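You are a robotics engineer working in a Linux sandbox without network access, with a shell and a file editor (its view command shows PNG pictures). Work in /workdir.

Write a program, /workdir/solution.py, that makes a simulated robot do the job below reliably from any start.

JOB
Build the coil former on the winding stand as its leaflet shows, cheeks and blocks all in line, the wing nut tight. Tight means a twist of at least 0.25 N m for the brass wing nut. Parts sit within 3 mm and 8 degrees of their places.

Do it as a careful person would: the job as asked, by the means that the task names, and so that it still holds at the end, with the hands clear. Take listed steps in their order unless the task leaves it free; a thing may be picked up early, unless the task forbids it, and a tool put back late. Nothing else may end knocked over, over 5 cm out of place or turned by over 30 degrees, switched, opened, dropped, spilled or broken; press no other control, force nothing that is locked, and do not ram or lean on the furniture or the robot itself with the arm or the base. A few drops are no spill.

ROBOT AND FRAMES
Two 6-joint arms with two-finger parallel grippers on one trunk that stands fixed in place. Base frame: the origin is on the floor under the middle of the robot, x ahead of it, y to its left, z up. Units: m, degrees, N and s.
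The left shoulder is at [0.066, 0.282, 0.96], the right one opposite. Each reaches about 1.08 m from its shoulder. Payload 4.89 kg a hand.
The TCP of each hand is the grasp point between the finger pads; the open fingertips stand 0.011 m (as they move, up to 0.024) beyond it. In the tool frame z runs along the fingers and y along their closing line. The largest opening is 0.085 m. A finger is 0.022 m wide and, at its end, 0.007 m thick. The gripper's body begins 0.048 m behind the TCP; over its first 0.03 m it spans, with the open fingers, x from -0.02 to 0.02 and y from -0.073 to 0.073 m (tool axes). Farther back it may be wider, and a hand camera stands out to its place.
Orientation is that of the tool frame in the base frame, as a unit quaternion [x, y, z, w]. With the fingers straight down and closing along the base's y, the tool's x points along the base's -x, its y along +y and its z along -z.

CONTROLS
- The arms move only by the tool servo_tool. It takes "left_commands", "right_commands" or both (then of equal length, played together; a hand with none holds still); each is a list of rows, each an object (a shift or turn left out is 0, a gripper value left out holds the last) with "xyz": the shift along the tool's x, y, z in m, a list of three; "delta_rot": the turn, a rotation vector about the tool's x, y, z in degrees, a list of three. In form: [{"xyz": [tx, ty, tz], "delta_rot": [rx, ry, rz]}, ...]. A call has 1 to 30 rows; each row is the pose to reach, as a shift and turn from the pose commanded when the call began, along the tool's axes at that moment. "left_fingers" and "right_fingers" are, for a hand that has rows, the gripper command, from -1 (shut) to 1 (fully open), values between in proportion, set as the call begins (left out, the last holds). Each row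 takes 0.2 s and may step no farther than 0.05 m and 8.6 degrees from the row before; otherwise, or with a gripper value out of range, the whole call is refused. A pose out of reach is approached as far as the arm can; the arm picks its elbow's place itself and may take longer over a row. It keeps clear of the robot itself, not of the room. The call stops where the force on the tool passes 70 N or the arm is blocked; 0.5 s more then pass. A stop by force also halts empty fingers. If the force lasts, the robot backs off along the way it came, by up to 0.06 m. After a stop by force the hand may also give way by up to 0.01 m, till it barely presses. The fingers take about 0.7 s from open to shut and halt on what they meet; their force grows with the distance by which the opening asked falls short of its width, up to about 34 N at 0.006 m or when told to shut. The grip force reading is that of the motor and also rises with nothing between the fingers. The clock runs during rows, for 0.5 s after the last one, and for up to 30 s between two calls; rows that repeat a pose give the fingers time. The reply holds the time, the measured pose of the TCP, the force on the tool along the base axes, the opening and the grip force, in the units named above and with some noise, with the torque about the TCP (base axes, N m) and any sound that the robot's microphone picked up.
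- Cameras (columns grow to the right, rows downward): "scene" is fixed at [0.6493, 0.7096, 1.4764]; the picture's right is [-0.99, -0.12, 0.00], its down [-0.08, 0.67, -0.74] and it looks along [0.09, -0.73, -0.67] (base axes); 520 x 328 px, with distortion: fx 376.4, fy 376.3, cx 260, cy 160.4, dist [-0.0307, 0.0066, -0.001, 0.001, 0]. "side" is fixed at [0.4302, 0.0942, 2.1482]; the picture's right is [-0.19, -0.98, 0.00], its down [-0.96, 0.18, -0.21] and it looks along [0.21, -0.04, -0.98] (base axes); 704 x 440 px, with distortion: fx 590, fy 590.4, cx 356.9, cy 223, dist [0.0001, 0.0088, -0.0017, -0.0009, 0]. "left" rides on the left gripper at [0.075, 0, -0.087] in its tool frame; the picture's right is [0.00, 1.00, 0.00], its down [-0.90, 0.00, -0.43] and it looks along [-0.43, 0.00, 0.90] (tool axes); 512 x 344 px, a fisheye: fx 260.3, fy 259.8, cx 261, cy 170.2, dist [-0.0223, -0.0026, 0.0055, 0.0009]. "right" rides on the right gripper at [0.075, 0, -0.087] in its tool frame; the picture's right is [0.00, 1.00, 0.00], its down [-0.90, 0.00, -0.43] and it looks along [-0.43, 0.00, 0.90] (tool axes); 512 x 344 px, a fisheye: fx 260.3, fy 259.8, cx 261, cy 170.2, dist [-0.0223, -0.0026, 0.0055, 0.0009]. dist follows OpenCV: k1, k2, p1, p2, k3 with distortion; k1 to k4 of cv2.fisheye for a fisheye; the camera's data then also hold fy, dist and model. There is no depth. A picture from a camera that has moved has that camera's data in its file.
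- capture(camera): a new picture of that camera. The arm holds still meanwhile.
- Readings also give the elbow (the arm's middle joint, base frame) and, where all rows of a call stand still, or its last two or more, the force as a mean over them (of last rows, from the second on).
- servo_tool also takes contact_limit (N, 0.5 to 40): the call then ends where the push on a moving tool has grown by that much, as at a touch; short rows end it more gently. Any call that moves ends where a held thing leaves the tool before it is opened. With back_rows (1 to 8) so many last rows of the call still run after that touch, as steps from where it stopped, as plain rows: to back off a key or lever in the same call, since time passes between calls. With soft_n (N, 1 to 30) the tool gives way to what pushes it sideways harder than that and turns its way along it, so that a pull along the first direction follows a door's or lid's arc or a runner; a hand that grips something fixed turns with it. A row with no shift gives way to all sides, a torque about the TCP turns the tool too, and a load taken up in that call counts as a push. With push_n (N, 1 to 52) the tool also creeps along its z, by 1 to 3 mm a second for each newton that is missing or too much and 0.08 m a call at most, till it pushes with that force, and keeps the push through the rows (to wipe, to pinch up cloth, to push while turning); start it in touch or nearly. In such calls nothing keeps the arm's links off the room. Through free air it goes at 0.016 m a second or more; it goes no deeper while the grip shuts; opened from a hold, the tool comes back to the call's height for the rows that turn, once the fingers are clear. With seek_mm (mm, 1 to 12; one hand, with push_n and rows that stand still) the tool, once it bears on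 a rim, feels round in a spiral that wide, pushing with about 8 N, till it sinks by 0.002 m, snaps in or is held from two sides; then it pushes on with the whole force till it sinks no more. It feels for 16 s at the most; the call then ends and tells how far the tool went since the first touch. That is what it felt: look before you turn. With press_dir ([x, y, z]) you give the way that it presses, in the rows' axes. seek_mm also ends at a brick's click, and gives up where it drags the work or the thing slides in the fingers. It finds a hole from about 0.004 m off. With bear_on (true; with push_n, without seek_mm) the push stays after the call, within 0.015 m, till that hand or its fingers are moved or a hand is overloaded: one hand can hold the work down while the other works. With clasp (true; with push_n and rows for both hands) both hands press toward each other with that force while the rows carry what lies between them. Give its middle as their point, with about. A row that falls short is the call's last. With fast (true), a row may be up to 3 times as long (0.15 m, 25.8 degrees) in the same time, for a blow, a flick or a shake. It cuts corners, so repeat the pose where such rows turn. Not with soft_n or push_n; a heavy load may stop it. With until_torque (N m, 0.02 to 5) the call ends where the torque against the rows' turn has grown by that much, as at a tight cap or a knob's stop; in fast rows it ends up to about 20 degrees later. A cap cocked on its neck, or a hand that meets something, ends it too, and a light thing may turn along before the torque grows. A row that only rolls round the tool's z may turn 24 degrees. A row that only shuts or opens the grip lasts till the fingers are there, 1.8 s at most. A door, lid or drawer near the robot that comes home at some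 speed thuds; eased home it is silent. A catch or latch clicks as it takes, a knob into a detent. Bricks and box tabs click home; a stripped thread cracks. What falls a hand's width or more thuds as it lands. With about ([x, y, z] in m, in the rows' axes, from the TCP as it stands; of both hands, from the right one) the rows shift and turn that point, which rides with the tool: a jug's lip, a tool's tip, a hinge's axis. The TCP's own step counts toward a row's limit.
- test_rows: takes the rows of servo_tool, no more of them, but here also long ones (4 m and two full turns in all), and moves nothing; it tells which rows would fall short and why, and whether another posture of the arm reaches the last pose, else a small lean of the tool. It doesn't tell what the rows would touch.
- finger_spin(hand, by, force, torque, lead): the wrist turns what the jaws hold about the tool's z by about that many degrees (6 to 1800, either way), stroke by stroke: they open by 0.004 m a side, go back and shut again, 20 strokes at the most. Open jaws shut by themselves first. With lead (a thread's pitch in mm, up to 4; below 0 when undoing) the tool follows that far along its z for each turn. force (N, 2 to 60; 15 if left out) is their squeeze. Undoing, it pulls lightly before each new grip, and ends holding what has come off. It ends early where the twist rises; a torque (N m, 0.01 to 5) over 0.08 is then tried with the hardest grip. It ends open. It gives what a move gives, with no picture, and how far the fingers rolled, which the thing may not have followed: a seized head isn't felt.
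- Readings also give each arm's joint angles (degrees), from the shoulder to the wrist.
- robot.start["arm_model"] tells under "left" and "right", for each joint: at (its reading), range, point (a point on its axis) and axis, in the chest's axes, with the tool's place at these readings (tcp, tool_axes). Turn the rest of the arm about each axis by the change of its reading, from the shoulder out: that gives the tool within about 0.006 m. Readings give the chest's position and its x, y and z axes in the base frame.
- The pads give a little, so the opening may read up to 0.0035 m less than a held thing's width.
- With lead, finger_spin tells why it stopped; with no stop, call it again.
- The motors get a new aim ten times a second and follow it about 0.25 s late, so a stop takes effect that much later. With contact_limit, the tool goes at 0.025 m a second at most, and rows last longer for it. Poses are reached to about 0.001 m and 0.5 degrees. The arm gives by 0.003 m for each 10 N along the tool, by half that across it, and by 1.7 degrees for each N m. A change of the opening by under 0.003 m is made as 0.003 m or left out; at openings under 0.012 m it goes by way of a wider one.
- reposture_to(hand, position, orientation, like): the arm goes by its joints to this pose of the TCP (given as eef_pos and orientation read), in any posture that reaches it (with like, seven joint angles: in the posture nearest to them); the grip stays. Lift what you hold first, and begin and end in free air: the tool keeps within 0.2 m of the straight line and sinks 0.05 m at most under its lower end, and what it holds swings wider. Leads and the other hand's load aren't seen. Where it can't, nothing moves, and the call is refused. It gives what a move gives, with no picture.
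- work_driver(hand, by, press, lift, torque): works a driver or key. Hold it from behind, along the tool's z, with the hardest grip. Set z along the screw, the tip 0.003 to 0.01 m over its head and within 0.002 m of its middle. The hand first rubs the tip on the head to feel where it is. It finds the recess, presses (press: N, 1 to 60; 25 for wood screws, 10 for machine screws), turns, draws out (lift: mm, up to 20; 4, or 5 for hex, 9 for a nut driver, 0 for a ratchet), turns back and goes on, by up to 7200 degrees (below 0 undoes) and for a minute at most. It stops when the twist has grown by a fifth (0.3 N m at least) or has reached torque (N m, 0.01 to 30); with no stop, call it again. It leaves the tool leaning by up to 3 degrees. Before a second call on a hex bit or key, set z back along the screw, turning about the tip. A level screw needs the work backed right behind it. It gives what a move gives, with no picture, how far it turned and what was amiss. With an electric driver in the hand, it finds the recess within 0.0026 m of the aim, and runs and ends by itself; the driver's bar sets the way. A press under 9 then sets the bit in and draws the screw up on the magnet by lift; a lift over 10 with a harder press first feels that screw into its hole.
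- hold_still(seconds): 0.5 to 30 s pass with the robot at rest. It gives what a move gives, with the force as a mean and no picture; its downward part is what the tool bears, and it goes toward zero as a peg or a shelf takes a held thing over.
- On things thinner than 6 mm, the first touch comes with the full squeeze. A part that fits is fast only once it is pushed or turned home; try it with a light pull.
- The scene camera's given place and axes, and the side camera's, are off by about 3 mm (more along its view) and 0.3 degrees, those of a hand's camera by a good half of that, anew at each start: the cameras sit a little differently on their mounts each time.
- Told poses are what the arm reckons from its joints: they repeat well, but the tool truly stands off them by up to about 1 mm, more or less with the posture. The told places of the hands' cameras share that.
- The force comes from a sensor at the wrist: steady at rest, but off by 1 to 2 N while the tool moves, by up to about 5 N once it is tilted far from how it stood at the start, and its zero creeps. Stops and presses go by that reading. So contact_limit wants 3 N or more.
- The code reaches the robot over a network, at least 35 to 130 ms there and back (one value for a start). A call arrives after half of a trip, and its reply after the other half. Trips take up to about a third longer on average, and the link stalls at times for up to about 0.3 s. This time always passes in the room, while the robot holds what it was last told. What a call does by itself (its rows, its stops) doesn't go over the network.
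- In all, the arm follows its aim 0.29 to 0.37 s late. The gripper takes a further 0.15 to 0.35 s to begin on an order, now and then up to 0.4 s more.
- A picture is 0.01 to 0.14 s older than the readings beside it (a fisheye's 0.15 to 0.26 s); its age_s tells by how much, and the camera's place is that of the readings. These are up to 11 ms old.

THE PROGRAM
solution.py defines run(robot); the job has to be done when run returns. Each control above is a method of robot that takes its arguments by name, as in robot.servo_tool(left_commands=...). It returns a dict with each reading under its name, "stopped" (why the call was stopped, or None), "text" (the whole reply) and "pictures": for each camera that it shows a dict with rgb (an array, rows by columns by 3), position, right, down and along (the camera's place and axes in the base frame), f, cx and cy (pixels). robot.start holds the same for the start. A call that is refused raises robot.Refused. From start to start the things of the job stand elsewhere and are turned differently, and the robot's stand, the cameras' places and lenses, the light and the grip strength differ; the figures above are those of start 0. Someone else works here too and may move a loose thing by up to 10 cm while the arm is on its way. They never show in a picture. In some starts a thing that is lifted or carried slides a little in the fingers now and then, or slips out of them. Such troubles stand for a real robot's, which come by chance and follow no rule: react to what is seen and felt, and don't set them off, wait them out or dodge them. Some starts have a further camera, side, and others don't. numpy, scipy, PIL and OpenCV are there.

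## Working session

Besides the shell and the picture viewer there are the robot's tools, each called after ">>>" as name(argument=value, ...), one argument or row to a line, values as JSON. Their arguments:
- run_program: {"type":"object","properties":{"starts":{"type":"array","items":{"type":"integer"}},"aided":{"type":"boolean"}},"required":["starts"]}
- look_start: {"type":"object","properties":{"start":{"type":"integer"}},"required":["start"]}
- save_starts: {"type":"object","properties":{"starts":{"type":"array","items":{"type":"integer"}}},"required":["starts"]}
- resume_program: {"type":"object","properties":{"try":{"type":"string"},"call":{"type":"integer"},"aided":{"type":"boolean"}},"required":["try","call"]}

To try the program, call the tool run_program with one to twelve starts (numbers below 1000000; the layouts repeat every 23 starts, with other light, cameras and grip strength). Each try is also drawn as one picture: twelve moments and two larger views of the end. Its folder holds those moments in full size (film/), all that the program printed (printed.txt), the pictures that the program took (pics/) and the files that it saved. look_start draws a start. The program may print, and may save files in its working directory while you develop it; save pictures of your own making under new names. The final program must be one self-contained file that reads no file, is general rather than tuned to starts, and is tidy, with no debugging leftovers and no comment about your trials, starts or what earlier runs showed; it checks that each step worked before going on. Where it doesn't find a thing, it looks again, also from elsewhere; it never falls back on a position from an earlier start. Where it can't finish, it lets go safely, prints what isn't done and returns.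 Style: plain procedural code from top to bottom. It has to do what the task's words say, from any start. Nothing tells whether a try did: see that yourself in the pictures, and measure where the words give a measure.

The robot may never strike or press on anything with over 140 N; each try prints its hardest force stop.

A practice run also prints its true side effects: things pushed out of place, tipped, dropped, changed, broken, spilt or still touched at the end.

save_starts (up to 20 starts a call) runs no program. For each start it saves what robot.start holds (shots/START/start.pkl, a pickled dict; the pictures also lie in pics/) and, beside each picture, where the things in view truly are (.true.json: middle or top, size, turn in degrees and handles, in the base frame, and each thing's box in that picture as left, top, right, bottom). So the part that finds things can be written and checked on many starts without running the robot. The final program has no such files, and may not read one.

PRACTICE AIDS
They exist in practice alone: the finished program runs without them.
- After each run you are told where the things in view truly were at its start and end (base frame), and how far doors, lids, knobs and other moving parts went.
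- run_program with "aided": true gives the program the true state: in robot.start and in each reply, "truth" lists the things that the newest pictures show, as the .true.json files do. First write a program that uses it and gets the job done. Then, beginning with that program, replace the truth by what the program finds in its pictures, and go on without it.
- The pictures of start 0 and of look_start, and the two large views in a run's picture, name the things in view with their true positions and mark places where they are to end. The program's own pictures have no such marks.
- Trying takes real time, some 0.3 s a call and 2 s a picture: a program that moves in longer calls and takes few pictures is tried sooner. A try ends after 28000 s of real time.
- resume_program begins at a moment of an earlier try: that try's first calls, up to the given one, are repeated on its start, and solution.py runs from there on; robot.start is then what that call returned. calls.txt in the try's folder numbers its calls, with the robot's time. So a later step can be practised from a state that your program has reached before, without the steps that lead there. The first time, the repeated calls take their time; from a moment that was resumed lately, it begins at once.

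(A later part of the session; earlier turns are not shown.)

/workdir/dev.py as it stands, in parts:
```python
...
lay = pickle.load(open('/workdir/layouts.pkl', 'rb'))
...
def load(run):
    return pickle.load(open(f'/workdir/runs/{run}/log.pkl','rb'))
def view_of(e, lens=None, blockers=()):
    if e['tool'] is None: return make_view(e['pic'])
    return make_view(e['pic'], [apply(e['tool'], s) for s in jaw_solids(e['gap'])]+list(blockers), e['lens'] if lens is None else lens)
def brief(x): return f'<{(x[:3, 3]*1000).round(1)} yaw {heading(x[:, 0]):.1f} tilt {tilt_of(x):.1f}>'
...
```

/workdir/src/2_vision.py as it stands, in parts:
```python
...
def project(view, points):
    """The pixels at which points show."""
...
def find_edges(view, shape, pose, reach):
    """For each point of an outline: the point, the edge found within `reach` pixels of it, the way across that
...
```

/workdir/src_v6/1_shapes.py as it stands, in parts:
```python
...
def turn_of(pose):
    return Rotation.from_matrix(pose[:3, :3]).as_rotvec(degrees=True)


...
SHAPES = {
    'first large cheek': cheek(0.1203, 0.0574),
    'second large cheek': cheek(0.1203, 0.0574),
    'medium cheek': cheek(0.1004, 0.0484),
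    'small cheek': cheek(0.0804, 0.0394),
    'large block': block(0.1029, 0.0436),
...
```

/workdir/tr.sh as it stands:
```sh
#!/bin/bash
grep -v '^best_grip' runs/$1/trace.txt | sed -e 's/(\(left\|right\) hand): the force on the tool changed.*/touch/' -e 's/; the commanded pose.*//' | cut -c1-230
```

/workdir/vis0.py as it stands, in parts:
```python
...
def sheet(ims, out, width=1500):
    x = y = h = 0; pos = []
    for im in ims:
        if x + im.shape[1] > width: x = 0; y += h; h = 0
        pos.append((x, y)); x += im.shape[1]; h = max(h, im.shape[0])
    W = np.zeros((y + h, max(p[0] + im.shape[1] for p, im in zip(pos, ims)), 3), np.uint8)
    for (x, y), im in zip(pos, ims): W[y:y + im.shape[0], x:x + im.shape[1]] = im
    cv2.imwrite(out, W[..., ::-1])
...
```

```bash
cd /workdir && cat src/3_arms.py src/4_search.py
```

```text
# ---------------------------------------------------------------- the arms and the room round them

SIDES = {'left': 1, 'right': -1}
DOWN = turn(y=180)          # fingers down, hand camera on the robot's side
WIDEST = 0.085
PARKED = {hand: shift([0.52, 0.33 * side, 1.17]) @ turn(z=-30 * side) @ turn(y=-30) @ DOWN
          for hand, side in SIDES.items()}


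def arm_base(hand):
    return np.array([0.06, 0.42 * SIDES[hand], 0.96])


def other(hand):
    return 'left' if hand == 'right' else 'right'


def posture(hand, tool):
    """For a pose of the tool: the reach to spare, the roll of the wrist, and the corners of the arm."""
    wrist = apply(tool, UP * -0.242) - arm_base(hand)
    swing = heading(wrist) + SIDES[hand] * np.degrees(np.arcsin(0.134 / max(norm(wrist[:2]), 0.134)))
    out, across = turn(z=swing)[:3, :2].T
    link = unit(np.cross(tool[:3, 2], across))
    end = wrist - 0.1 * link
    stretch = np.hypot(end @ out, end[2])
    rise = np.arctan2(end[2], end @ out) + np.arccos(min(1, (stretch ** 2 + 0.425 ** 2 - 0.392 ** 2) / 0.85 / stretch))
    elbow, inward = 0.425 * (out * np.cos(rise) + UP * np.sin(rise)), -0.13 * SIDES[hand] * across
    corners = arm_base(hand) + np.array([inward, elbow + inward, elbow, end - inward, end, wrist])
    return 0.817 - stretch, -heading(-link @ tool[:3, :3]), corners


def pointing(hand, position, direction, roll):
    """The pose whose fingers point this way, with the wrist at this roll."""
    level = unit(np.cross(direction, [-1, 0, 0]))
    tool = shift(position)
    tool[:3, :3] = np.c_[np.cross(level, direction), level, direction]
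    return tool @ turn(z=roll - posture(hand, tool)[1])


def away_from(hand, point):
    return unit((point - arm_base(hand)) * LEVEL)


def leaning(hand, point, angle):
    """The turn that leans a hand at this point back toward its shoulder."""
    return turn(*np.cross(away_from(hand, point), UP) * angle)


def within_reach(hand, tool):
    for _ in range(3):
        tool = shift(away_from(hand, tool[:3, 3]) * min(0, posture(hand, tool)[0] - 0.004)) @ tool
    return tool


def skin(solids, spacing):
    """Points all over the sides of these solids."""
    return np.vstack([along_ring(low + (high - low) * share, spacing)[0] for low, high in solids
                      for share in np.linspace(0, 1, 2 + int(norm(high[0] - low[0]) / spacing))]
                     + [solid.reshape(-1, 3) for solid in solids])


@functools.cache
def hand_skin(gap):
    return np.vstack([skin(jaw_solids(gap), 0.008), skin(wrist_solids(), 0.02)])


def hull_of(points, margin=0.0):
    return faces_of(points) - [0, 0, 0, margin], points.min(axis=0) - margin, points.max(axis=0) + margin


def obstacles(job, without=()):
    """Convex hulls round all known things. They reach down to the floor, so the way up from a free pose is free."""
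    hulls = [hull_of(prism(rectangle(0.42, 1.2), 0.6, 0.82).reshape(-1, 3))]
    for name in job['places'].keys() - set(without):
        for solid in SHAPES[name]['solids'] + RIB_SOLIDS * (name == 'board'):
            points = apply(job['places'][name], solid.reshape(-1, 3))
            hulls.append(hull_of(np.vstack([points, points * LEVEL]), MARGINS.get(name, 0)))
    return hulls


def clearance(hulls, points, radius=0.0):
    """The room that balls of this radius have, up to 0.04."""
    room = 0.04
    for faces, low, high in hulls:
        near = points[((points > low - radius - room) & (points < high + radius + room)).all(axis=1)]
        if len(near):
            room = min(room, (near @ faces[:, :3].T + faces[:, 3]).max(axis=1).min() - radius)
    return room


def along_line(corners, count=9):
    """So many points, or poses, on each stretch between these."""
    return np.concatenate(np.linspace(corners[:-1], corners[1:], count))


@functools.cache
def parked_arm(hand):
    return along_line(np.vstack([posture(hand, PARKED[hand])[2], PARKED[hand][:3, 3]]))


def room_round(hulls, hand, tool, points):
    """The room that the arm, and these points that ride with the tool, have."""
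    links = along_line(posture(hand, tool)[2])
    lowest = min(links[:, 2].min() - 0.07, apply(tool, points[points[:, 2] < -0.04])[:, 2].min())
    return min(clearance(hulls, apply(tool, points)), clearance(hulls, links, 0.07), lowest - BENCH)


def strain(hulls, hand, tool, gap):
    """How awkward a pose is; infinite where the arm cannot take it, would touch something or is under the other."""
    spare, roll, corners = posture(hand, tool)
    if spare < 0.004 or abs(roll) > 170 or norm((corners[-1] - arm_base(hand))[:2]) < 0.3:
        return np.inf
    room = room_round(hulls, hand, tool, hand_skin(round(gap, 3)))
    between = distance_matrix(np.vstack([corners, tool[:3, 3]])[:, :2], parked_arm(other(hand))[:, :2]).min()
    if room < 0.002 or between < 0.15:
        return np.inf
    return (3 * ramp(room, 0.012, 0.002) ** 2 + ramp(spare, 0.025, 0.004) + ramp(abs(roll), 140, 170)
            + ramp(between, 0.22, 0.15))


# ---------------------------------------------------------------- moving

def reading(job, hand, name):
    return np.array(job['readings'][f'{hand}_{name}'])


def tool_of(job, hand):
    tool = shift(reading(job, hand, 'eef_pos'))
    tool[:3, :3] = Rotation.from_quat(reading(job, hand, 'orientation')).as_matrix()
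    return tool


def gap_of(job, hand):
    return float(reading(job, hand, 'finger_gap'))


def follow(job, hand, poses, gap=None, **options):
    """Go through these poses, a row each. False where the robot stopped on the way."""
    if gap is not None:
        options[f'{hand}_fingers'] = float(np.clip(2 * gap / WIDEST - 1, -1, 1))
    for first in range(0, len(poses), 30):
        steps = inv(tool_of(job, hand)) @ np.array(poses[first:first + 30])
        options[f'{hand}_commands'] = [{'xyz': step[:3, 3].tolist(), 'delta_rot': turn_of(step).tolist()}
                                       for step in steps]
        job['readings'].update(job['robot'].servo_tool(**options))
        if job['readings']['stopped']:
            return False
    return True


def go_straight(job, hand, goal, stride=0.02, **options):
    start = tool_of(job, hand)
    way, angle = (goal - start)[:3, 3], turn_of(inv(start) @ goal)
    count = 1 + int(max(norm(way) / stride, norm(angle) / 7))
    poses = [shift(way * share) @ start @ turn(*angle * share) for share in np.arange(1, count + 1) / count]
    return follow(job, hand, [within_reach(hand, pose) for pose in poses], **options)


def raise_by(job, hand, height, stride=0.02, **options):
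    return go_straight(job, hand, shift(UP * height) @ tool_of(job, hand), stride, **options)


def set_gap(job, hand, gap):
    """Move the fingers and wait for them; once more, where a thing that leaves them cuts the wait short."""
    if not follow(job, hand, [tool_of(job, hand)] * 3, gap):
        follow(job, hand, [tool_of(job, hand)] * 3, gap)
    return gap_of(job, hand)


def leg(hand, start, goal):
    """Rows from one pose to another that keep the wrist within its range."""
    rolls = posture(hand, start)[1], posture(hand, goal)[1]
    poses = [start]
    for share in np.linspace(0, 1, 121)[1:]:
        blend = start + (goal - start) * share
        poses.append(pointing(hand, blend[:3, 3], unit(blend[:3, 2]), rolls[0] + (rolls[1] - rolls[0]) * share))
    rows = [start]
    for pose, following in zip(poses[1:], poses[2:]):
        step = inv(rows[-1]) @ following
        if norm(step[:3, 3]) > 0.035 or norm(turn_of(step)) > 7.5:
            rows.append(pose)
    return [within_reach(hand, row) for row in rows[1:] + [goal]]


def route(job, hand, goal):
    """Rows to a goal: straight where that is free, else over the things or nearer to the robot.

    Only close to its ends may the way be as tight as they are.
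    """
    start, hulls = tool_of(job, hand), obstacles(job)
    points = hand_skin(round(gap_of(job, hand), 3))
    if job['held']:
        name, held = job['held']
        points = np.vstack([points, apply(held, skin(SHAPES[name]['solids'], 0.008))])
    ends = [(end, room_round(hulls, hand, end, points) - 0.002) for end in (start, goal)]
    routes = []
    for back, level in itertools.product((0, 0.12, 0.24), (0, 0.83, 0.92, 0.98, 1.08)):
        corners = [shift(UP * max(0, level - end[2, 3])) @ end for end in (start, goal)]
        if back:
            corners[1:1] = [shift(away_from(hand, corner[:3, 3]) * -back) @ corner for corner in corners]
        rows = []
        for begin, end in itertools.pairwise([start] + corners + [goal]):
            if not np.allclose(begin, end):
                rows += rows[-1:] + leg(hand, begin, end)
        way = along_line(np.array([start] + rows + [goal]), 5)
        rooms = np.array([min(room_round(hulls, hand, pose, points), apply(pose, points)[:, 2].min() - BENCH)
                          for pose in way])
        wanted = np.min([room + 0.2 * norm((way - end)[:, :2, 3], axis=1) for end, room in ends], axis=0)
        spare = (rooms - np.minimum(wanted, 0.02)).min()
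        if spare >= 0:
            return rows
        if rooms.min() >= min(wanted.min(), 0.002):
            routes.append((spare, rows))
    if not routes:
        raise RuntimeError(f'the {hand} hand finds no free way')
    return best_first(routes)[0][1]


def travel(job, hand, goal, gap=None):
    """Move a hand through free air, with the other one out of the way. It halts where it loses what it holds.

    The fingers take on a narrower opening before they set out, and a wider one only when they are there.
    """
    if job['working'] == other(hand):
        park(job, other(hand))
    job['working'] = hand
    change = 0 if gap is None else gap - gap_of(job, hand)
    if change < -0.003:
        set_gap(job, hand, gap)
    follow(job, hand, route(job, hand, goal))
    stopped = job['readings']['stopped'] or ''
    if 'left the tool' not in stopped and not is_near(tool_of(job, hand), within_reach(hand, goal), 0.01, 5):
        raise_by(job, hand, 0.03)
        raise RuntimeError(f"the {hand} hand {stopped or 'fell short of its goal'}")
    if change > 0.003:
        set_gap(job, hand, gap)


def park(job, hand):
    """Draw a hand back and up, to where its camera overlooks the bench."""
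    travel(job, hand, PARKED[hand], WIDEST)
    job['working'] = None


def look(job, camera):
    """A new picture. It is older than its readings, so the arm first gets time to settle."""
    job['readings'].update(job['robot'].hold_still(seconds=0.5))
    picture = job['robot'].capture(camera=camera)['pictures'][camera]
    if camera not in SIDES:
        return make_view(picture)
    jaws = [apply(tool_of(job, camera), solid) for solid in jaw_solids(gap_of(job, camera))]
    return make_view(picture, jaws, job['lenses'][camera])


def viewpoint(job, hand, target, distance, yaws):
    """A free pose from which a hand's camera sees a point, as nearly upright as can be; None if there is none."""
    hulls = obstacles(job)
    for lean, yaw in itertools.product((0, 12, 24, 36), yaws):
        facing = leaning(hand, target, lean) @ turn(z=yaw) @ DOWN
        tool = shift(target - apply(facing @ CAMERA @ turn(y=8), UP * distance)) @ facing
        if strain(hulls, hand, tool, WIDEST) < 0.8:
            return tool
    return None


# ---------------------------------------------------------------- finding things

def yaws_near(yaw):
    return [yaw + change for change in (0, 30, -30, 60, -60, 90, -90, 130, -130)]


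def hands_for(point):
    return sorted(SIDES, key=lambda hand: norm(point - arm_base(hand)))


def look_at(job, target, distance, hands=None, yaw=0):
    """A picture of a point from the first hand that can get there; None if none can."""
    for hand in hands or hands_for(target):
        tool = viewpoint(job, hand, target, distance, yaws_near(yaw))
        if tool is not None:
            travel(job, hand, tool, WIDEST)
            return look(job, hand)
    return None


def find_stand(job):
    """Find the stand, and the tall things behind it, from high above."""
    for hand in SIDES:
        raise_by(job, hand, 1.17 - tool_of(job, hand)[2, 3], 0.04)
        park(job, hand)
    for roll in (25, -50, 0):
        views = [look(job, camera) for camera in job['robot'].start['pictures']]
        score, stand = best_first(agreed(views, SHAPES['stand'], (0.75, 0), 0.55) + [(0, None)])[0]
        if score > 0.6:
            job['places'].update(stand=stand, leaflet=find_leaflet(views, stand))
            assign(job, views, ['spool'])
            return
        for hand in SIDES:
            go_straight(job, hand, tool_of(job, hand) @ turn(z=roll * SIDES[hand]))
    raise RuntimeError('the winding stand is nowhere to be seen')


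def agreed(views, shape, centre, radius):
    """Places of a thing, best first; what other pictures see at the same place adds to a place's score."""
    places = []
    for score, pose in best_first(item for view in views for item in recognise(view, shape, centre, radius)):
        same = [place for place in places if norm((place[1] - pose)[:2, 3]) < 0.02]
        if not same:
            places.append([score, pose, 0.5])
        else:
            same[0][0] += score * same[0][2]
            same[0][2] /= 2
    return best_first((score, pose) for score, pose, _ in places)


def measure_stand(job, hand):
    """Look at the bare stand from several sides, mostly with the stud's end between the open fingers.

    That tells where the stand is for this arm, and how the camera sits on its mount.
    """
    stand, hulls = job['places']['stand'], obstacles(job)
    end = apply(stand, UP * STUD)
    tools = [shift(end + UP * 0.012) @ turn(z=heading(stand[:, 0]) + yaw) @ turn(y=tilt) @ DOWN
             for yaw, tilt in itertools.product((0, 90, 180, 270), (-28, 28))]
    tools = sorted(tools, key=lambda tool: -posture(hand, tool)[0])
    tools = [tool for tool in tools if strain(hulls, hand, tool, WIDEST) < 1][:4]
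    tools += [viewpoint(job, hand, end, 0.12, yaws_near(yaw)) for yaw in (-90, 90)]
    views = []
    for tool in sorted((tool for tool in tools if tool is not None), key=lambda tool: posture(hand, tool)[1]):
        travel(job, hand, tool, WIDEST)
        views.append(look(job, hand))
    if len(views) >= 3:
        seen, stand, lens = fit(views, SHAPES['stand'], stand, (0.02, 0.02, 0.0002, 0.02, 0.02, 20),
                                lens_spread=(0.001, 0.001, 0.002, 0.15, 0.15, 0.15),
                                reaches=(16, 12, 8, 6, 4, 3, 2, 2, 1.5))
        if seen > 0.45:
            job['places']['stand'], job['stands'][hand], job['lenses'][hand] = stand, stand, lens


def corners_of(name, pose):
    return apply(pose, np.vstack([solid.reshape(-1, 3) for solid in SHAPES[name]['solids']]))


def foot_of(name, pose):
    return corners_of(name, pose)[:, 2].min()


def is_taken(job, name, pose):
    """Whether another thing is known to be at this place. Only parts may lie partly on one another."""
    for thing in job['places'].keys() - {name, 'board'} if name != 'board' else ():
        (x, y, _), (length, width, _) = apply(inv(job['places'][thing]), pose[:3, 3]), SHAPES[thing]['size']
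        if thing == 'leaflet':
            taken = y > -0.005 and abs(x) < length / 2 + 0.005 + y / 4
        elif name in PARTS:
            taken = norm((pose - job['places'][thing])[:2, 3]) < 0.012 + min(width, SHAPES[name]['size'][1]) / 2
        else:
            taken = abs(x) < length / 2 + 0.01 and abs(y) < width / 2 + 0.01 and tilt_of(job['places'][thing]) < 45
        if taken:
            return True
    return False


def past_the_stack(job, view):
    """The same view without the pixels that the stand's top, the stack on it and the other tall things cover."""
    tall = job['places'].keys() & {'stand', 'spool', 'blue carton', 'red carton', *job['mounted']}
    solids = [apply(job['places'][name], solid) for name in tall for solid in SHAPES[name]['solids'][name == 'stand':]]
    outlines = [project(view, solid) for solid in solids if apply(inv(view['pose']), solid)[..., 2].max() > 0]
    covered = ndimage.binary_dilation(filled(view['clear'].shape, outlines), iterations=3)
    return dict(view, clear=view['clear'] & ~covered)


def recheck(job, view, name, near, radius):
    """Find a part in a close picture. Where it is not seen to rest flat, it may lean on something.

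    A place where it is not already known to lie has to fit all the better.
    """
    shape, view, known = SHAPES[name], past_the_stack(job, view), job['places'].get(name, np.eye(4))
    guesses = [near] + [pose for _, pose in sightings(view, shape, near[:3, 3], radius, 1 if radius < 0.05 else 4)]
    flat = best_first(fit([view], shape, pose, RESTING)[:2] for pose in guesses if not is_taken(job, name, pose))
    fits = list(flat)
    for _, guess in flat[:4] if flat and flat[0][0] < 0.88 else ():
        for tilt in ((0, 0), (16, 0), (-16, 0), (0, 9), (0, -9)):
            seen, pose, _ = fit([view], shape, guess @ turn(*tilt), LOOSE, reaches=(12, 9, 6, 6, 4, 3, 2, 1.5))
            fits.append((seen - 0.08, next((rest for _, rest in flat if is_near(rest, pose, 0.005, 5)), pose)))
    for seen, pose in sorted(fits, key=lambda item: 0.3 * colour_share(view, shape, item[1], 1.5) - item[0]):
        enough = 0.55 if norm((pose - known)[:3, 3]) < 0.008 else 0.62 if name == NUT else 0.7
        say(f'  recheck {name} seen {seen:.2f} of {enough} colour {colour_share(view, shape, pose):.2f} round {colour_share(view, shape, pose, 1.5):.2f}', brief(pose), len(fits)) if seen > 0.45 else 0  # DEV
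        if (seen > enough and -0.004 < foot_of(name, pose) - BENCH < RIBS + 0.008
                and colour_share(view, shape, pose) > 0.3 and not is_taken(job, name, pose)):
            job['places'][name] = pose
            return True
    return False


def lies_still(job, hand, name):
    """Look from just above a part whether it is still there, unless the stack hides it from this side."""
    view, pose = look(job, hand), job['places'][name]
    return (recheck(job, view, name, pose, 0.03)
            or in_sight(past_the_stack(job, view), corners_of(name, pose)).mean() < 0.35)


def assign(job, views, names):
    """Give each of these things its best place in the pictures that no other thing has.

    A part counts as found only where it is seen plainly, or seen again from close by.
    """
    centre, views = job['places']['stand'][:3, 3], [past_the_stack(job, view) for view in views]
    found = [(score, name, pose) for name in names for score, pose in agreed(views, SHAPES[name], centre, 0.58)]
    for score, name, pose in best_first(found):
        if name in job['places'] or is_taken(job, name, pose):
            continue
        if score > (1.0 if name in PARTS else 0.5):
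            job['places'][name] = pose
        elif name in PARTS and score > 0.3:
            view = look_at(job, pose[:3, 3], 0.26)
            if view:
                recheck(job, view, name, pose, 0.03)


def survey(job):
    """Find all loose things afresh, from more and more places while a part is missing."""
    middle = shift([-0.07, 0, 0]) @ job['places']['stand']
    settled = job['places'].keys() & {'stand', 'leaflet', 'spool', *job['mounted']}
    names = [name for name in SHAPES if name not in settled]
    views = []
    for spots in (((0.27, 0), (0, 0), (-0.24, 0)), ((-0.2, 0.14), (-0.2, -0.12), (0.2, -0.12), (0.2, 0.14))):
        targets = sorted((apply(middle, [x, y, 0]) for x, y in spots), key=lambda target: target[1])
        views += filter(None, [look_at(job, target, 0.4) for target in targets])
        job['places'] = {name: pose for name, pose in job['places'].items() if name not in names}
        assign(job, views, names)
        if all(name in job['places'] for name in PARTS):
            return


def relocate(job, name, near):
    """Look for a part that is not where it was: round that place from three sides, then all over the bench."""
    job['places'].pop(name, None)
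    for distance, yaw in ((0.26, 0), (0.2, 100), (0.2, -100)):
        view = look_at(job, near[:3, 3] * LEVEL + UP * BENCH, distance, yaw=yaw)
        if view and recheck(job, view, name, near, 0.14):
            return
    survey(job)
```

```bash
cd /workdir && cat src/5_plan.py devtail.py x_noside.py show.py
```

```text
# ---------------------------------------------------------------- choosing a grip

def grip_width(name):
    return SPAN if name == NUT else SHAPES[name]['size'][1]


def neighbours(job, name):
    """The obstacles round a part that rise above its underside."""
    foot = foot_of(name, job['places'][name])
    return [(faces, low, high) for faces, low, high in obstacles(job, [name]) if high[2] > foot + 0.0025]


def finger_floor(job, name):
    """How low the fingertips may go beside a part: past its underside only where its edges overhang."""
    pose, (length, width, _) = job['places'][name], SHAPES[name]['size']
    beside = apply(pose, [(x, side * (width / 2 + out), -0.007) for x in np.linspace(-0.4, 0.4, 7) * length
                          for side in (-1, 1) for out in (0, 0.008, 0.017)])
    overhangs = beside[:, 2].min() > BENCH + BOARD and clearance(obstacles(job, [name]), beside) > 0.002
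    return max(BENCH, foot_of(name, pose)) + (-0.007 if overhangs and tilt_of(pose) < 3 else 0.0015)


def grips(job, name):
    """Ways to take a part across its width, or the nut by its wing tips, as (cost, tool pose).

    The closing line is level and the hand leans about it; a negative lean puts its camera over the part.
    """
    pose, (length, _, height), floor = job['places'][name], SHAPES[name]['size'], finger_floor(job, name)
    level, yaws, offsets, best_lean = height / 2, (0, 180), (0, 0.14, -0.14, 0.26, -0.26), -30
    if name == NUT:
        level, yaws, offsets, best_lean, height = WING_TIP, (90, 270), (0,), 40, 0.005
    elif name == 'collar':
        yaws, offsets = np.arange(0, 360, 30) - heading(pose[:, 0]) * (tilt_of(pose) < 45), (0,)
    pad = np.array(list(itertools.product(np.linspace(-0.011, 0.011, 23), [0], np.linspace(0, -0.03, 31))))
    pad += UP * tip_depth(grip_width(name))
    for yaw, lean, offset in itertools.product(yaws, (-48, -40, -30, -20, -10, 0, 10, 20, 30, 40), offsets):
        line = pose @ turn(z=yaw) @ shift([offset * length, 0, level])
        slope = abs(line[2, 1])
        middle = line[:3, 3] - UP * slope * grip_width(name) / 2
        points = apply(turn(y=-lean) @ DOWN, pad)
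        rise = max(floor - middle[2], -0.01) - points[:, 2].min()
        touching = points[abs(points[:, 2] + rise) <= height / 2]
        if slope < 0.42 and len(touching):
            place = turn(z=heading(line[:, 1]) - 90) @ shift([-touching[:, 0].mean(), 0, rise])
            cost = abs(abs(lean) - abs(best_lean)) / 30 + 0.6 * (lean * best_lean < 0) + 6 * abs(offset) + slope
            yield cost + 3 * ramp(len(touching), 60, 10), shift(middle) @ place @ turn(y=-lean) @ DOWN


def seat_of(job, hand, name):
    """Where a part belongs, as this arm sees the stand. The nut's is where its thread begins."""
    below = sum(SHAPES[part]['size'][2] for part in PARTS[:PARTS.index(name)])
    return job['stands'][hand] @ shift(UP * (STUD - LEAD_IN if name == NUT else PLATE + below))


def seats(job, hand, name):
    """The ways a part may sit on the stand, as (cost, pose); none for an arm that has not measured the stand."""
    yaws = range(0, 360, 20 if name in ('collar', NUT) else 180)
    return [(0, seat_of(job, hand, name) @ turn(z=yaw)) for yaw in yaws if hand in job['stands']]


def bench_room(job, points):
    """How far points lie inside the part of the bench on which things have been seen to stand."""
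    sides = ConvexHull(np.vstack(job['bench'])[:, :2]).equations
    return -(points[..., :2] @ sides[:, :2].T + sides[:, 2]).max(axis=-1)


def free_spots(job, name, near):
    """Roomy points of the bench within easy reach, best first."""
    hulls = obstacles(job, [name])
    steps = np.arange(-0.5, 0.5, 0.03)
    grid = apply(job['places']['stand'], list(itertools.product(steps, steps, [0]))) * LEVEL + UP * BENCH
    spots = []
    for spot in grid[bench_room(job, grid) > 0.03]:
        far = min(norm((spot - arm_base(hand))[:2]) for hand in job['stands'])
        spots.append((clearance(hulls, spot[None], 0.06) - 0.4 * max(0, far - 0.72)
                      - 0.05 * norm(spot - near[:3, 3]), spot))
    return [spot for _, spot in best_first(spots)]


def stopovers(job, hand, name, near):
    """Places to lay a part down for a better grip, as (cost, pose): its length, or the wings, toward the arm."""
    rest = turn(z=-90) @ SHAPES[NUT]['rests'][0] if name == NUT else np.eye(4)
    return [(4 + rank / 5 + abs(wrap(yaw, SHAPES[name]['period'])) / 45,
             shift(spot) @ turn(z=heading(away_from(hand, spot)) + yaw) @ rest)
            for rank, spot in enumerate(free_spots(job, name, near)[:3]) for yaw in range(0, 360, 30)]


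def is_on_stand(job, pose):
    return norm((pose - job['places']['stand'])[:2, 3]) < 0.01


def is_under_stack(job, name):
    """Whether a part lies so far under the stand's plate, or the cheeks, that it would strike them when lifted."""
    pose = job['places'][name]
    column = hull_of(apply(job['places']['stand'], prism(oval(0.124, 0.061), -1, 1).reshape(-1, 3)))
    return not is_on_stand(job, pose) and clearance([column], apply(pose, skin(SHAPES[name]['solids'], 0.008))) < 0


def over_stud(job, pose):
    """The same pose just above the stud's end, where it lies on the stand; else a little above its place."""
    height = job['places']['stand'][2, 3] + STUD + 0.008 - pose[2, 3] if is_on_stand(job, pose) else 0.03
    return shift(UP * height) @ pose


def best_goal(job, hulls, hand, name, held, goals, limit=np.inf):
    """The least awkward of these places for a held part, as (cost, pose); the pose is None if none will do.

    One picture tells a part's distance poorly, so on the stand the camera should see it from above.
    """
    best = limit, None
    slant = np.degrees(np.arccos(unit((inv(held) @ CAMERA)[:3, 3])[2]))
    for cost, goal in sorted(goals, key=lambda item: item[0]):
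        tool = goal @ inv(held)
        lean = 180 - tilt_of(tool)
        cost += 2 * ramp(lean, 50, 80) + abs(posture(hand, tool)[1]) / 1000
        cost += is_on_stand(job, goal) * ramp(slant, 25, 75) * (8 if name == NUT else 0.5)
        if lean < 80 and cost < best[0]:
            cost += strain([], hand, over_stud(job, goal) @ inv(held), 0)
            cost += strain(hulls, hand, tool, grip_width(name) + 0.014) if cost < best[0] else 0
            if cost < best[0]:
                best = cost, goal
    return best


def best_grip(job, name):
    """The best way to take a part to its seat, or else to a better place: (hand, tool pose, opening), or None."""
    pose = job['places'][name]
    hulls, round_it = obstacles(job, [name] + job['mounted']), neighbours(job, name)
    gaps = (0, grip_width(name) + 0.018), (0.5, grip_width(name) + 0.008)
    least, best = np.inf, None
    for hand in hands_for(pose[:3, 3]):
        goals = seats(job, hand, name) + stopovers(job, hand, name, pose)
        for cost, tool in sorted(grips(job, name), key=lambda item: item[0]):
            cost += 0.3 * (not is_near(tool, tool_of(job, hand), 0.06, 8))
            if cost < least:
                extra, gap = min((strain(round_it, hand, tool, gap) + tight, gap) for tight, gap in gaps)
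                if cost + extra < least:
                    onward, goal = best_goal(job, hulls, hand, name, inv(tool) @ pose, goals, least - cost - extra)
                    if goal is not None:
                        least, best = cost + extra + onward, (hand, tool, gap)
    return best


def on_edge(name, pose):
    return name != NUT and tilt_of(pose) > 60


def drag_ways(job, name):
    """Shifts along which a part is free to slide, as (gain, shift): to more room, and off what it leans on."""
    pose, hulls = job['places'][name], neighbours(job, name)
    body = apply(pose, skin(SHAPES[name]['solids'], 0.008))
    downhill = pose[:3, 2] * LEVEL * (name != NUT)
    yaws, lengths = ((90, 270), (0.04,)) if on_edge(name, pose) else (range(0, 360, 15), (0.04, 0.08))
    for yaw, length in itertools.product(yaws, lengths):
        way = turn(z=heading(pose[:, 0]) + yaw)[:3, 0] * length
        rooms = [clearance(hulls, body + way * share) for share in np.linspace(0, 1, 9)]
        free = on_edge(name, pose) or min(rooms[1:]) >= min(rooms[0] - 0.002, 0.006)
        if free and bench_room(job, pose[:3, 3] + way) > min(0, bench_room(job, pose[:3, 3])):
            helps = best_grip(dict(job, places={**job['places'], name: shift(way) @ pose}), name) is not None
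            room = clearance(hulls, (body + way) * LEVEL + UP * BENCH)
            yield 3 * helps + 60 * room + 3 * unit(way) @ downhill, way


def drag_holds(job, name):
    """Where the fingertips can get a purchase on a part, as (cost, point, opening).

    Shut, they press on its top. The nut has no flat top, so it is better pinched, from whatever side.
    """
    pose = job['places'][name]
    heights = corners_of(name, pose)[:, 2]
    if name == NUT:
        yield -6, np.r_[apply(pose, UP * 0.012)[:2], max(heights.min(), BENCH) + 0.003], SPAN + 0.016
    for offset in (0,) if name in ('collar', NUT) else (0, 0.3, -0.3):
        yield 4 * bool(offset), np.r_[apply(pose, [offset * SHAPES[name]['size'][0], 0, 0.005])[:2], heights.max()], 0


def best_drag(job, name, tried):
    """How best to move a part to where it can be taken: (hand, tool pose, opening, shift), or None.

    A part on edge is pushed over from beside its top. Plans like those already tried count as worse.
    """
    pose, hulls = job['places'][name], neighbours(job, name)
    ways = [(gain - sum(unit(way) @ unit(plan[3]) > 0.9 for plan in tried), way) for gain, way in drag_ways(job, name)]
    yaws, leans = range(0, 360, 20), (0, 20, -20, 40, -40, -50, -60, -68)
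    least, best = np.inf, None
    for (cost, point, gap), hand, yaw, lean in itertools.product(drag_holds(job, name), SIDES, yaws, leans):
        tool = shift(point) @ turn(z=yaw) @ turn(y=-lean) @ DOWN @ shift([-0.011 * np.sign(lean), 0, -tip_depth(0)])
        cost += abs(lean) / 40 + abs(posture(hand, tool)[1]) / 500 + strain(hulls, hand, tool, gap)
        cost += sum(is_near(tool, plan[1], 0.015, 35) for plan in tried)
        for gain, way in best_first((gain - 20 * way @ away_from(hand, point), way) for gain, way in ways):
            start = shift(-0.6 * way - UP * 0.006) @ tool if on_edge(name, pose) else tool
            if cost - gain < least and all(strain(hulls, hand, shift(way * share) @ start, gap) < 3
                                           for share in (0.1, 0.5, 1)):
                least, best = cost - gain, (hand, start, gap, way)
    return best




# ================= development only
import pickle, time, traceback
np.set_printoptions(precision=1, suppress=True, linewidth=200)
LOG = []
TXT = open('trace.txt', 'w')
def say(*a): print(*a, file=TXT, flush=True)
_look = look
def look(job, camera):
    view = _look(job, camera)
    who = [f.name for f in traceback.extract_stack()[-4:-1]]
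    rec = {k: v for k, v in view.items() if k not in ('colours', 'clear', 'pose')}
    rec['rgb'] = view['rgb'].astype(np.uint8)
    LOG.append(dict(who=who, camera=camera, pic=rec, lens=job['lenses'].get(camera), places=dict(job['places']), held=job['held'], stands=dict(job['stands']),
                    tool=tool_of(job, camera) if camera in SIDES else None, gap=gap_of(job, camera) if camera in SIDES else None, call=CALLS[0], truth=TRUTH[0]))
    say(f'   [look {len(LOG) - 1} call {CALLS[0]}] {camera} {who}')
    return view
PEAK = [0, 0]; CALLS = [0]; TRUTH = [None]
class Counter:
    def __init__(self, robot): self._r = robot
    def __getattr__(self, k):
        v = getattr(self._r, k)
        if k in ('start', 'Refused'): return v
        def f(**a):
            CALLS[0] += 1
            r = v(**a)
            if 'thud' in r['text'] or 'crack' in r['text'] or 'left the' in r['text'] and 'run_down' not in [x.name for x in traceback.extract_stack()]: print('  !! call', CALLS[0], [l[:40] for l in r['text'].split('\n') if 'thud' in l or 'crack' in l or 'left the' in l])
            if k == 'servo_tool': PEAK[0] = max(PEAK[0], abs(r['left_ft_torque'][2]), abs(r['right_ft_torque'][2])); PEAK[1] = max(PEAK[1], norm(r['left_force']), norm(r['right_force']))
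            if k == 'servo_tool' and 'out of reach' in r['text']: print('  !! short', CALLS[0])
            if k == 'capture': TRUTH[0] = r.get('truth')
            if k == 'servo_tool' and (r['stopped'] or VERBOSE[0] or 'out of reach' in r['text'] or 'thud' in r['text']):
                h = 'left' if 'left_commands' in a else 'right'
                extra = [l for l in r['text'].split('\n') if not l.startswith(('left_', 'right_', 'chest', 't:')) and 'allow a turn' not in l]
                say(f'   [call {CALLS[0]}] t', r['t'], h, len(a[h + '_commands']), r[h + '_eef_pos'], 'F', r[h + '_force'], 'T', r[h + '_ft_torque'], 'gap', r[h + '_finger_gap'], r[h + '_grip_force'], 'j7', r[h + '_joint angles'][-1], ' '.join(extra)[:200])
            return r
        return f
VERBOSE = [0]
def brief(x):
    if isinstance(x, np.ndarray) and x.shape == (4, 4): return f'<{x[:3, 3] * 1000} yaw {heading(x[:, 0]):.1f} tilt {tilt_of(x):.1f}>'
    if isinstance(x, dict): return 'view' if 'rgb' in x else 'job' if 'robot' in x else 'shape' if 'solids' in x else '{' + ', '.join(f'{k}: {brief(v)}' for k, v in x.items()) + '}'
    if isinstance(x, (list, tuple)): return '[' + ', '.join(brief(v) for v in x[:6]) + ']'
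    if isinstance(x, (float, np.floating)): return f'{x:.4f}'
    return str(x)
def trace(name, verbose=False):
    if name not in globals(): return
    g = globals()[name]
    def f(*a, **k):
        VERBOSE[0] += verbose
        try: r = g(*a, **k)
        finally: VERBOSE[0] -= verbose
        if name in ('relocate', 'drag', 'put_down'): print('  *', name, [v for v in a if isinstance(v, str)], CALLS[0])
        say(f'{name}({", ".join(v for v in a if isinstance(v, str))}) @{CALLS[0]} -> {brief(r)}')
        return r
    globals()[name] = f
TRACE = ['best_grip', 'best_drag', 'recheck', 'pick', 'inspect_grip', 'mount', 'survey', 'relocate', 'put_down']; TRACE_V = ['deliver', 'drag', 'feel_to', 'set_gap', 'run_down']
for n in TRACE: trace(n)
for n in TRACE_V: trace(n, True)
_run = run
def run(robot):
    t = time.time(), time.process_time()
    try: _run(Counter(robot))
    finally:
        pickle.dump(LOG, open('log.pkl', 'wb'))
        print('peak twist', PEAK[0], 'force', round(PEAK[1], 1), 'calls', CALLS[0], 'looks', len(LOG), 'real', round(time.time() - t[0]), 'cpu', round(time.process_time() - t[1]))
_mount = mount
def mount(job, name):
    def dump(tag): pickle.dump({k: v for k, v in job.items() if k not in ('robot', 'readings')}, open(f'job_{CALLS[0]}.pkl', 'wb'))
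    dump(0); _mount(job, name); dump(1)

_run2 = run
def run(robot):
    robot.start['pictures'].pop('side', None)
    _run2(robot)
exec(open('dev.py').read())
# show.py run i[:name] ...
L=load(sys.argv[1]); ims=[]
for a in sys.argv[2:]:
    i=int(a.split(':')[0]); e=L[i]; v=view_of(e); im=cv2.resize(e['pic']['rgb'],None,fx=1.35,fy=1.35,interpolation=cv2.INTER_CUBIC)
    if ':' in a:
        n=a.split(':')[1]; nx=L[min(i+1,len(L)-1)]; p=nx['places'].get(n)
        if p is not None:
            P,*_=find_edges(v,SHAPES[n],p,1.5)
            for q in project(v,P): cv2.circle(im,tuple(np.round((q+.5)*1.35-.5).astype(int).tolist()),0,(255,0,255),-1)
    cv2.putText(im,str(i),(5,20),0,.7,(255,255,0),2); ims.append(im)
sheet(ims,'v/a.png')
```

```bash
cd /workdir && ./tr.sh 031_start1739 | wc -l; ./tr.sh 031_start1739 | grep -n -E 'collar' | head -8;  cat runs/031_start1739/printed.txt | head -90 | cut -c1-200
```

```text
3338
2420:  recheck collar seen 0.93 of 0.55 colour 1.00 round 0.00 <[ 933.4 -162.2  730. ] yaw 3.5 tilt 0.0> 3
2421:recheck(collar) @1511 -> True
2426:pick(collar) @1515 -> right
2429:  collar right lean -30: seen 0.89 0.89 change [0.3 0.7 0.2] [ 0.1 -0.  -0.1] y [0.7]
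2458:  collar right lean -29: seen 0.82 0.82 change [-0.2  0.2 -0.1] [ 0. -0. -0.] y [0.9]
2488:  collar right lean -30: seen 0.79 0.79 change [0.5 0.  0.3] [-0.1  0.   0.1] y [0.9]
2518:  collar right lean -30: seen 0.61 0.89 change [-0.8 -0.4 -6.1] [  0.3 -33.6   0.5] y [0.5]
2522:  collar right lean -63: seen 0.68 0.85 change [-4.1  0.2  9. ] [-0.  18.5 -0.2] y [0.7]
  * put_down ['left'] 225
  * put_down ['right'] 302
  * put_down ['left'] 466
  * put_down ['right'] 546
  * put_down ['right'] 621
  * put_down ['right'] 695
  * put_down ['left'] 854
  * put_down ['right'] 931
  * put_down ['right'] 1005
  * put_down ['right'] 1079
  * put_down ['right'] 1153
  * put_down ['right'] 1227
  * put_down ['right'] 1301
  * put_down ['right'] 1375
  * put_down ['right'] 1449
  * put_down ['right'] 1576
  * put_down ['right'] 1630
  * put_down ['right'] 1689
  * put_down ['right'] 1752
  * put_down ['right'] 1837
  * put_down ['right'] 1907
  * relocate ['collar'] 1915
  * put_down ['right'] 1988
  touch short 2.7 seen 0.77 [0.4 1.1 0. ] 0.7
Stopped: the wing nut is nowhere to be seen. Not done: mounting the wing nut, tightening the wing nut.
peak twist 0.3 force 10.1 calls 2083 looks 198 real 4460 cpu 149
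```

```bash
cd /workdir && ./tr.sh 031_start1739 | grep -E '^mount|^pick|put_down|lean|stop \[' | cut -c1-170 | head -90
```

```text
pick(first large cheek) @70 -> right
  first large cheek right lean -40: seen 0.79 0.79 change [-0.1  0.3 -0.1] [ 0.2 -0.1 -0.2] y [0.3]
    stop [ 0.  -0.6 81.2] [ 0.7 -0.2  0.8] True
    stop [ 0.1 -0.6 81.2] [0.2 0.5 1.1] True
    stop [-0.4 -0.7 81.1] [-0.3 -0.1  1. ] True
  first large cheek right lean -40: seen 0.77 0.77 change [-0.4  0.1 -0.3] [ 0.1 -0.1 -0.1] y [0.4]
    stop [ 0.5 -0.5 81.2] [0.3 0.2 1.7] True
    stop [ 0.1 -0.3 81.2] [-0.3 -0.1  1.1] True
    stop [ 0.2 -0.5 81.2] [-0.1 -0.8  1.3] True
    stop [ 0.1 -0.9 72.2] [-0.3  0.9  0.7] True
    stop [-0.5 -0.  72.3] [-0.3  0.1  1.7] True
    stop [-0.6 -0.  72.3] [-0.3  0.1  1.3] True
  first large cheek right lean -41: seen 0.30 0.94 change [ 1.9  0.2 -2.3] [ -0.  -34.5   0. ] y [0.6]
  first large cheek right lean -75: seen 0.92 0.92 change [ 0.1 -0.6  0.2] [-0.2  0.2  0.1] y [0.]
    stop [-0.2  0.3 79.5] [1.1 0.1 0.8] True
    stop [-0.2  0.2 79.4] [0.3 0.  1. ] True
    stop [ 0.3  0.  79.5] [ 0.5 -0.5  1.4] True
    stop [-0.5 -7.  -1.3] [0.1 0.2 1.3] True
mount(first large cheek) @115 -> None
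pick(large block) @123 -> right
  large block right lean -30: seen 0.86 0.86 change [-0.8 -0.5 -0.5] [ 0.2 -0.2 -0.3] y [0.4]
    stop [ 0.2 -0.1 76.4] [-0.4 -0.3  0.4] True
    stop [ 0.1 -0.3 76.3] [-0.7 -0.1  0.1] True
    stop [ 0.  -0.3 76.3] [-0.3  0.2 -0.2] True
  large block right lean -30: seen 0.88 0.88 change [0.1 0.  0.1] [-0.1 -0.3  0.2] y [0.5]
    stop [-0.3 -0.2 76. ] [-0.1 -0.7  1.4] True
    stop [-0.3 -0.4 76. ] [ 0.  -0.1  0.4] True
    stop [-0.4 -0.4 75.9] [ 0.  -0.4  0.9] True
    stop [ 0.2 -8.9 -0.7] [-0.4 -0.2  0.9] True
mount(large block) @147 -> None
pick(second large cheek) @157 -> left
  second large cheek left lean -31: seen 0.66 0.99 change [-0.6  0.7  2. ] [-0.3 -0.5 -0.1] y [0.6]
    stop [-0.5  0.1 61.5] [-0.2 -0.1  0.4] True
    stop [-0.4  0.2 61.6] [ 0.2 -0.1  0.9] True
    stop [-0.6  0.1 61.6] [-0.3 -0.1  0.7] True
  second large cheek left lean -31: seen 0.98 0.98 change [ 0.1 -0.2  0. ] [-0.   0.2 -0. ] y [0.5]
    stop [ 0.6  0.6 61.7] [-0.6  0.2  0.9] True
    stop [ 0.5  0.7 61.7] [-0.2  0.2  1.2] True
    stop [ 0.4  0.7 61.8] [-0.9 -0.2  0.2] True
    stop [ 0.   1.3 61.6] [-1.1  0.5  0.7] True
  second large cheek left lean -31: seen 0.98 0.98 change [-0.1  0.3 -0.1] [-0.1  0.1  0. ] y [0.8]
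    stop [ 0.1  0.2 61.6] [ 0.1 -0.1  0.9] True
    stop [-0.4 -0.3 61.9] [-0.3  0.5  1.4] True
    stop [-0.3  0.1 61.7] [-0.2 -0.1  0.9] True
    stop [-0.7  0.5 61.5] [-0.5 -0.4  0.5] True
  second large cheek left lean -31: seen 0.96 0.96 change [ 0.4 -0.6  0.2] [-0.   0.2  0. ] y [0.2]
    stop [-0.2 -0.  61.6] [-0.2  0.3  0.7] True
    stop [-0.2  0.1 61.6] [0.  0.2 0.6] True
    stop [-0.4 -0.  61.7] [-0.6  0.4  1. ] True
    stop [-0.6  0.8 61.9] [ 0.  -0.2  1.3] True
  second large cheek left lean -30: seen 0.99 0.99 change [-0.4  0.5 -0.2] [ 0.   0.1 -0.1] y [0.7]
    stop [-0.2 -0.3 61.7] [ 0.6 -0.5  1.5] True
    stop [-0.4 -0.3 61.9] [0.7 0.2 1. ] True
    stop [-0.3 -0.3 61.9] [-0.1  0.3  1.2] True
    stop [-2.  -0.9 61.8] [ 0.2 -0.6  0.5] True
put_down(left) @225 -> None
pick(second large cheek) @235 -> right
  second large cheek right lean -10: seen 0.85 0.85 change [-0.4  0.7 -0.1] [0.  0.4 0.2] y [0.5]
    stop [-0.   0.3 62.7] [-0.7  0.5  0.9] True
    stop [-0.2  0.2 62.6] [-0.9  0.8  1.3] True
    stop [-0.1  1.7 62.3] [-0.2  0.6  1.4] True
  second large cheek right lean -10: seen 0.65 0.87 change [-0.1 -0.2  0.8] [ 0.2  2.8 -0.1] y [0.3]
    stop [ 0.2 -0.3 61.9] [ 0.4 -1.4 -0.7] True
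    stop [ 0.1 -0.2 61.8] [-0.4 -0.4  0.5] True
    stop [ 0.1 -0.1 61.8] [-0.7 -0.3  0.5] True
    stop [-0.2  1.  61.3] [-0.3  0.   0.6] True
  second large cheek right lean -7: seen 0.75 0.96 change [ 0.3  0.3 -0.8] [ 0.2  2.8 -0.1] y [0.6]
    stop [ 0.9  0.1 62.2] [-0.5  0.   0.7] True
    stop [ 0.5  0.4 62.6] [-0.1  0.2  1.2] True
    stop [ 0.6  0.4 62.5] [-0.4  0.3  1. ] True
    stop [-0.4 -0.6 62.5] [-0.2  0.3  0.7] True
  second large cheek right lean -4: seen 0.95 0.95 change [ 0.2 -0.   0. ] [-0.   0.2 -0. ] y [0.6]
    stop [ 0.2 -0.2 62.4] [-0.1 -0.4  1.1] True
    stop [ 0.  -0.2 62.5] [-1.1 -0.7  1.1] True
    stop [ 0.  -0.2 62.5] [-1.5 -0.8  0.8] True
    stop [-0.6  1.  62.6] [-0.2 -0.9 -0.5] True
  second large cheek right lean -4: seen 0.96 0.96 change [-0. -0.  0.] [-0.   0.1  0.1] y [0.5]
    stop [ 0.5  0.3 62.6] [0.7 0.2 1.6] True
    stop [ 0.3  0.2 62.7] [0.4 0.6 2. ] True
    stop [ 0.8  1.1 62.2] [ 0.2 -0.3  1.5] True
    stop [ 0.5  2.5 62.6] [-0.7  0.   1.9] True
put_down(right) @302 -> None
pick(second large cheek) @309 -> right
  second large cheek right lean 0: seen 0.73 0.95 change [-0.2  0.3  1.2] [ 0.2 -0.4  0.1] y [0.5]
    stop [ 0.8 -0.2 61.7] [-0.7 -0.2  1.5] True
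    stop [ 0.7 -0.  61.6] [-0.5 -0.1  1.1] True
    stop [-0.1 -0.9 61.8] [-0.6 -0.1  1.1] True
  second large cheek right lean -0: seen 0.93 0.93 change [-0.3 -0.1 -0. ] [ 0. -0.  0.] y [0.5]
    stop [ 0.7 -0.3 61.9] [0.4 1.1 0.9] True
    stop [ 0.5 -0.3 61.8] [-0.7  0.9  1.3] True
```

```bash
cd /workdir && cat dev.py; ls runs/031_start1739 | head -40; cat runs/031_start1739/*.txt | grep -i -E 'stand' | head -5 | cut -c1-300
```

```text
import pickle, glob, json, os, time, sys
for f in sorted(glob.glob('/workdir/src/[0-9]*.py')): exec(compile(open(f).read(), f, 'exec'))
from vis0 import sheet
np.set_printoptions(precision=2, suppress=True, linewidth=220)
lay = pickle.load(open('/workdir/layouts.pkl', 'rb'))
def short(n): return {'brass wing nut': NUT, 'steel clamp collar': 'collar', 'ribbed parts board':'board','coil former leaflet':'leaflet','white wire spool':'spool'}.get(n, n.replace(' former', ''))
def overlay(view, shape, pose, scale=4, pad=10, size=None):
    P, E, n, d, c, _ = find_edges(view, shape, pose, 1.5); uv = project(view, P)
    lo = np.clip(uv.min(0) - pad, 0, np.array(view['rgb'].shape[1::-1])-20).astype(int); hi = np.maximum((uv.max(0) + pad).astype(int),lo+20)
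    im = view['rgb'][lo[1]:hi[1], lo[0]:hi[0]].astype(np.uint8)
    if size: scale = size / max(im.shape)
    im = cv2.resize(im, None, fx=scale, fy=scale, interpolation=cv2.INTER_CUBIC)
    for p, w in zip(uv, c):
        if w > 0: cv2.circle(im, tuple(np.round((p - lo + .5) * scale - .5).astype(int).tolist()), 1 if scale>2.5 else 0, (0, 255, 0) if w > .5 else (0, 160, 255), -1)
    return im
def start_views(d):
    out = {}
    for cam, pic in d['pictures'].items():
        b = []
        if cam in ('left', 'right'):
            T = shift(d[cam + '_eef_pos']); T[:3, :3] = Rotation.from_quat(d[cam + '_orientation']).as_matrix()
            b = [apply(T, s) for s in jaw_solids(.085)]
        out[cam] = make_view(pic, b)
    return out

def load(run):
    return pickle.load(open(f'/workdir/runs/{run}/log.pkl','rb'))
def view_of(e, lens=None, blockers=()):
    if e['tool'] is None: return make_view(e['pic'])
    return make_view(e['pic'], [apply(e['tool'], s) for s in jaw_solids(e['gap'])]+list(blockers), e['lens'] if lens is None else lens)
def brief(x): return f'<{(x[:3, 3]*1000).round(1)} yaw {heading(x[:, 0]):.1f} tilt {tilt_of(x):.1f}>'
def truth_of(s):
    out={}
    for t in lay[s%23][2]:
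        n=short(t['name'])
        if n=='large cheek': n='second large cheek' if 'first large cheek' in out else 'first large cheek'
        out[n]=np.array(t['centre'])
    st=lay[s%23]; R=turn(z=round(st[1]/90)*90-90)
    for n,p in {'blue carton':(.73,-.47),'red carton':(.88,-.5),'spool':(1.15,-.28)}.items(): out[n]=st[0]+apply(R,[p[0]-.85,p[1]-.01,0])
    out['board']=np.mean([v for k,v in out.items() if 'cheek' in k],axis=0)
    return out
calls.txt
film
film.png
job_115.pkl
job_147.pkl
job_1506.pkl
job_2032.pkl
job_2051.pkl
job_2058.pkl
job_350.pkl
job_389.pkl
job_61.pkl
job_739.pkl
job_773.pkl
log.pkl
pics
printed.txt
solution.py
trace.txt
   [look 0 call 6] scene ['run', 'build', 'find_stand']
   [look 1 call 8] right ['run', 'build', 'find_stand']
   [look 2 call 10] left ['run', 'build', 'find_stand']
   [look 3 call 13] left ['run', 'build', 'measure_stand']
   [look 4 call 16] left ['run', 'build', 'measure_stand']
```

```bash
cd /workdir && cat > t_st.py <<'E'
exec(open('dev.py').read())
L=load('031_start1739')
print(lay[1739%23][0], lay[1739%23][1])
ims=[]
for i,e in enumerate(L[:18]):
    print(i,e['camera'],e['who'][-1], brief(e['places']['stand']) if 'stand' in e['places'] else None)
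st=L[20]['stands']
for h in st: print(h, brief(st[h]))
for i,e in enumerate(L[3:15]):
    if e['who'][-1]!='measure_stand': continue
    lens=[x['lens'] for x in L[16:] if x['camera']==e['camera']][0]
    v=view_of(e,lens); im=e['pic']['rgb'].copy()
    P,*_=find_edges(v,SHAPES['stand'],st[e['camera']],1.5)
    for q in project(v,P): cv2.circle(im,tuple(np.round(q).astype(int).tolist()),0,(255,0,255),-1)
    ims.append(im)
    if i in (0,11): print(lens[:3,3]*1000, turn_of(lens))
sheet(ims[:9],'v/a.png')
E
python3 t_st.py
```

```text
[ 0.85 -0.09  0.74] 90
0 scene find_stand None
1 right find_stand None
2 left find_stand None
3 left measure_stand <[845.3 -79.2 730. ] yaw 90.0 tilt 0.0>
4 left measure_stand <[845.3 -79.2 730. ] yaw 90.0 tilt 0.0>
5 left measure_stand <[845.3 -79.2 730. ] yaw 90.0 tilt 0.0>
6 left measure_stand <[845.3 -79.2 730. ] yaw 90.0 tilt 0.0>
7 left measure_stand <[845.3 -79.2 730. ] yaw 90.0 tilt 0.0>
8 left measure_stand <[845.3 -79.2 730. ] yaw 90.0 tilt 0.0>
9 right measure_stand <[849.7 -80.3 730.2] yaw 90.0 tilt 0.0>
10 right measure_stand <[849.7 -80.3 730.2] yaw 90.0 tilt 0.0>
11 right measure_stand <[849.7 -80.3 730.2] yaw 90.0 tilt 0.0>
12 right measure_stand <[849.7 -80.3 730.2] yaw 90.0 tilt 0.0>
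13 right measure_stand <[849.7 -80.3 730.2] yaw 90.0 tilt 0.0>
14 right measure_stand <[849.7 -80.3 730.2] yaw 90.0 tilt 0.0>
15 right look_at <[850.3 -81.3 730.3] yaw 90.0 tilt 0.0>
16 right look_at <[850.3 -81.3 730.3] yaw 90.0 tilt 0.0>
17 left look_at <[850.3 -81.3 730.3] yaw 90.0 tilt 0.0>
left <[849.7 -80.3 730.2] yaw 90.0 tilt 0.0>
right <[850.3 -81.3 730.3] yaw 90.0 tilt 0.0>
[ 0.26  0.1  -1.96] [-0.11  0.   -0.25]
[-0.73  2.05  4.14] [-0.41  0.06 -0.19]
```

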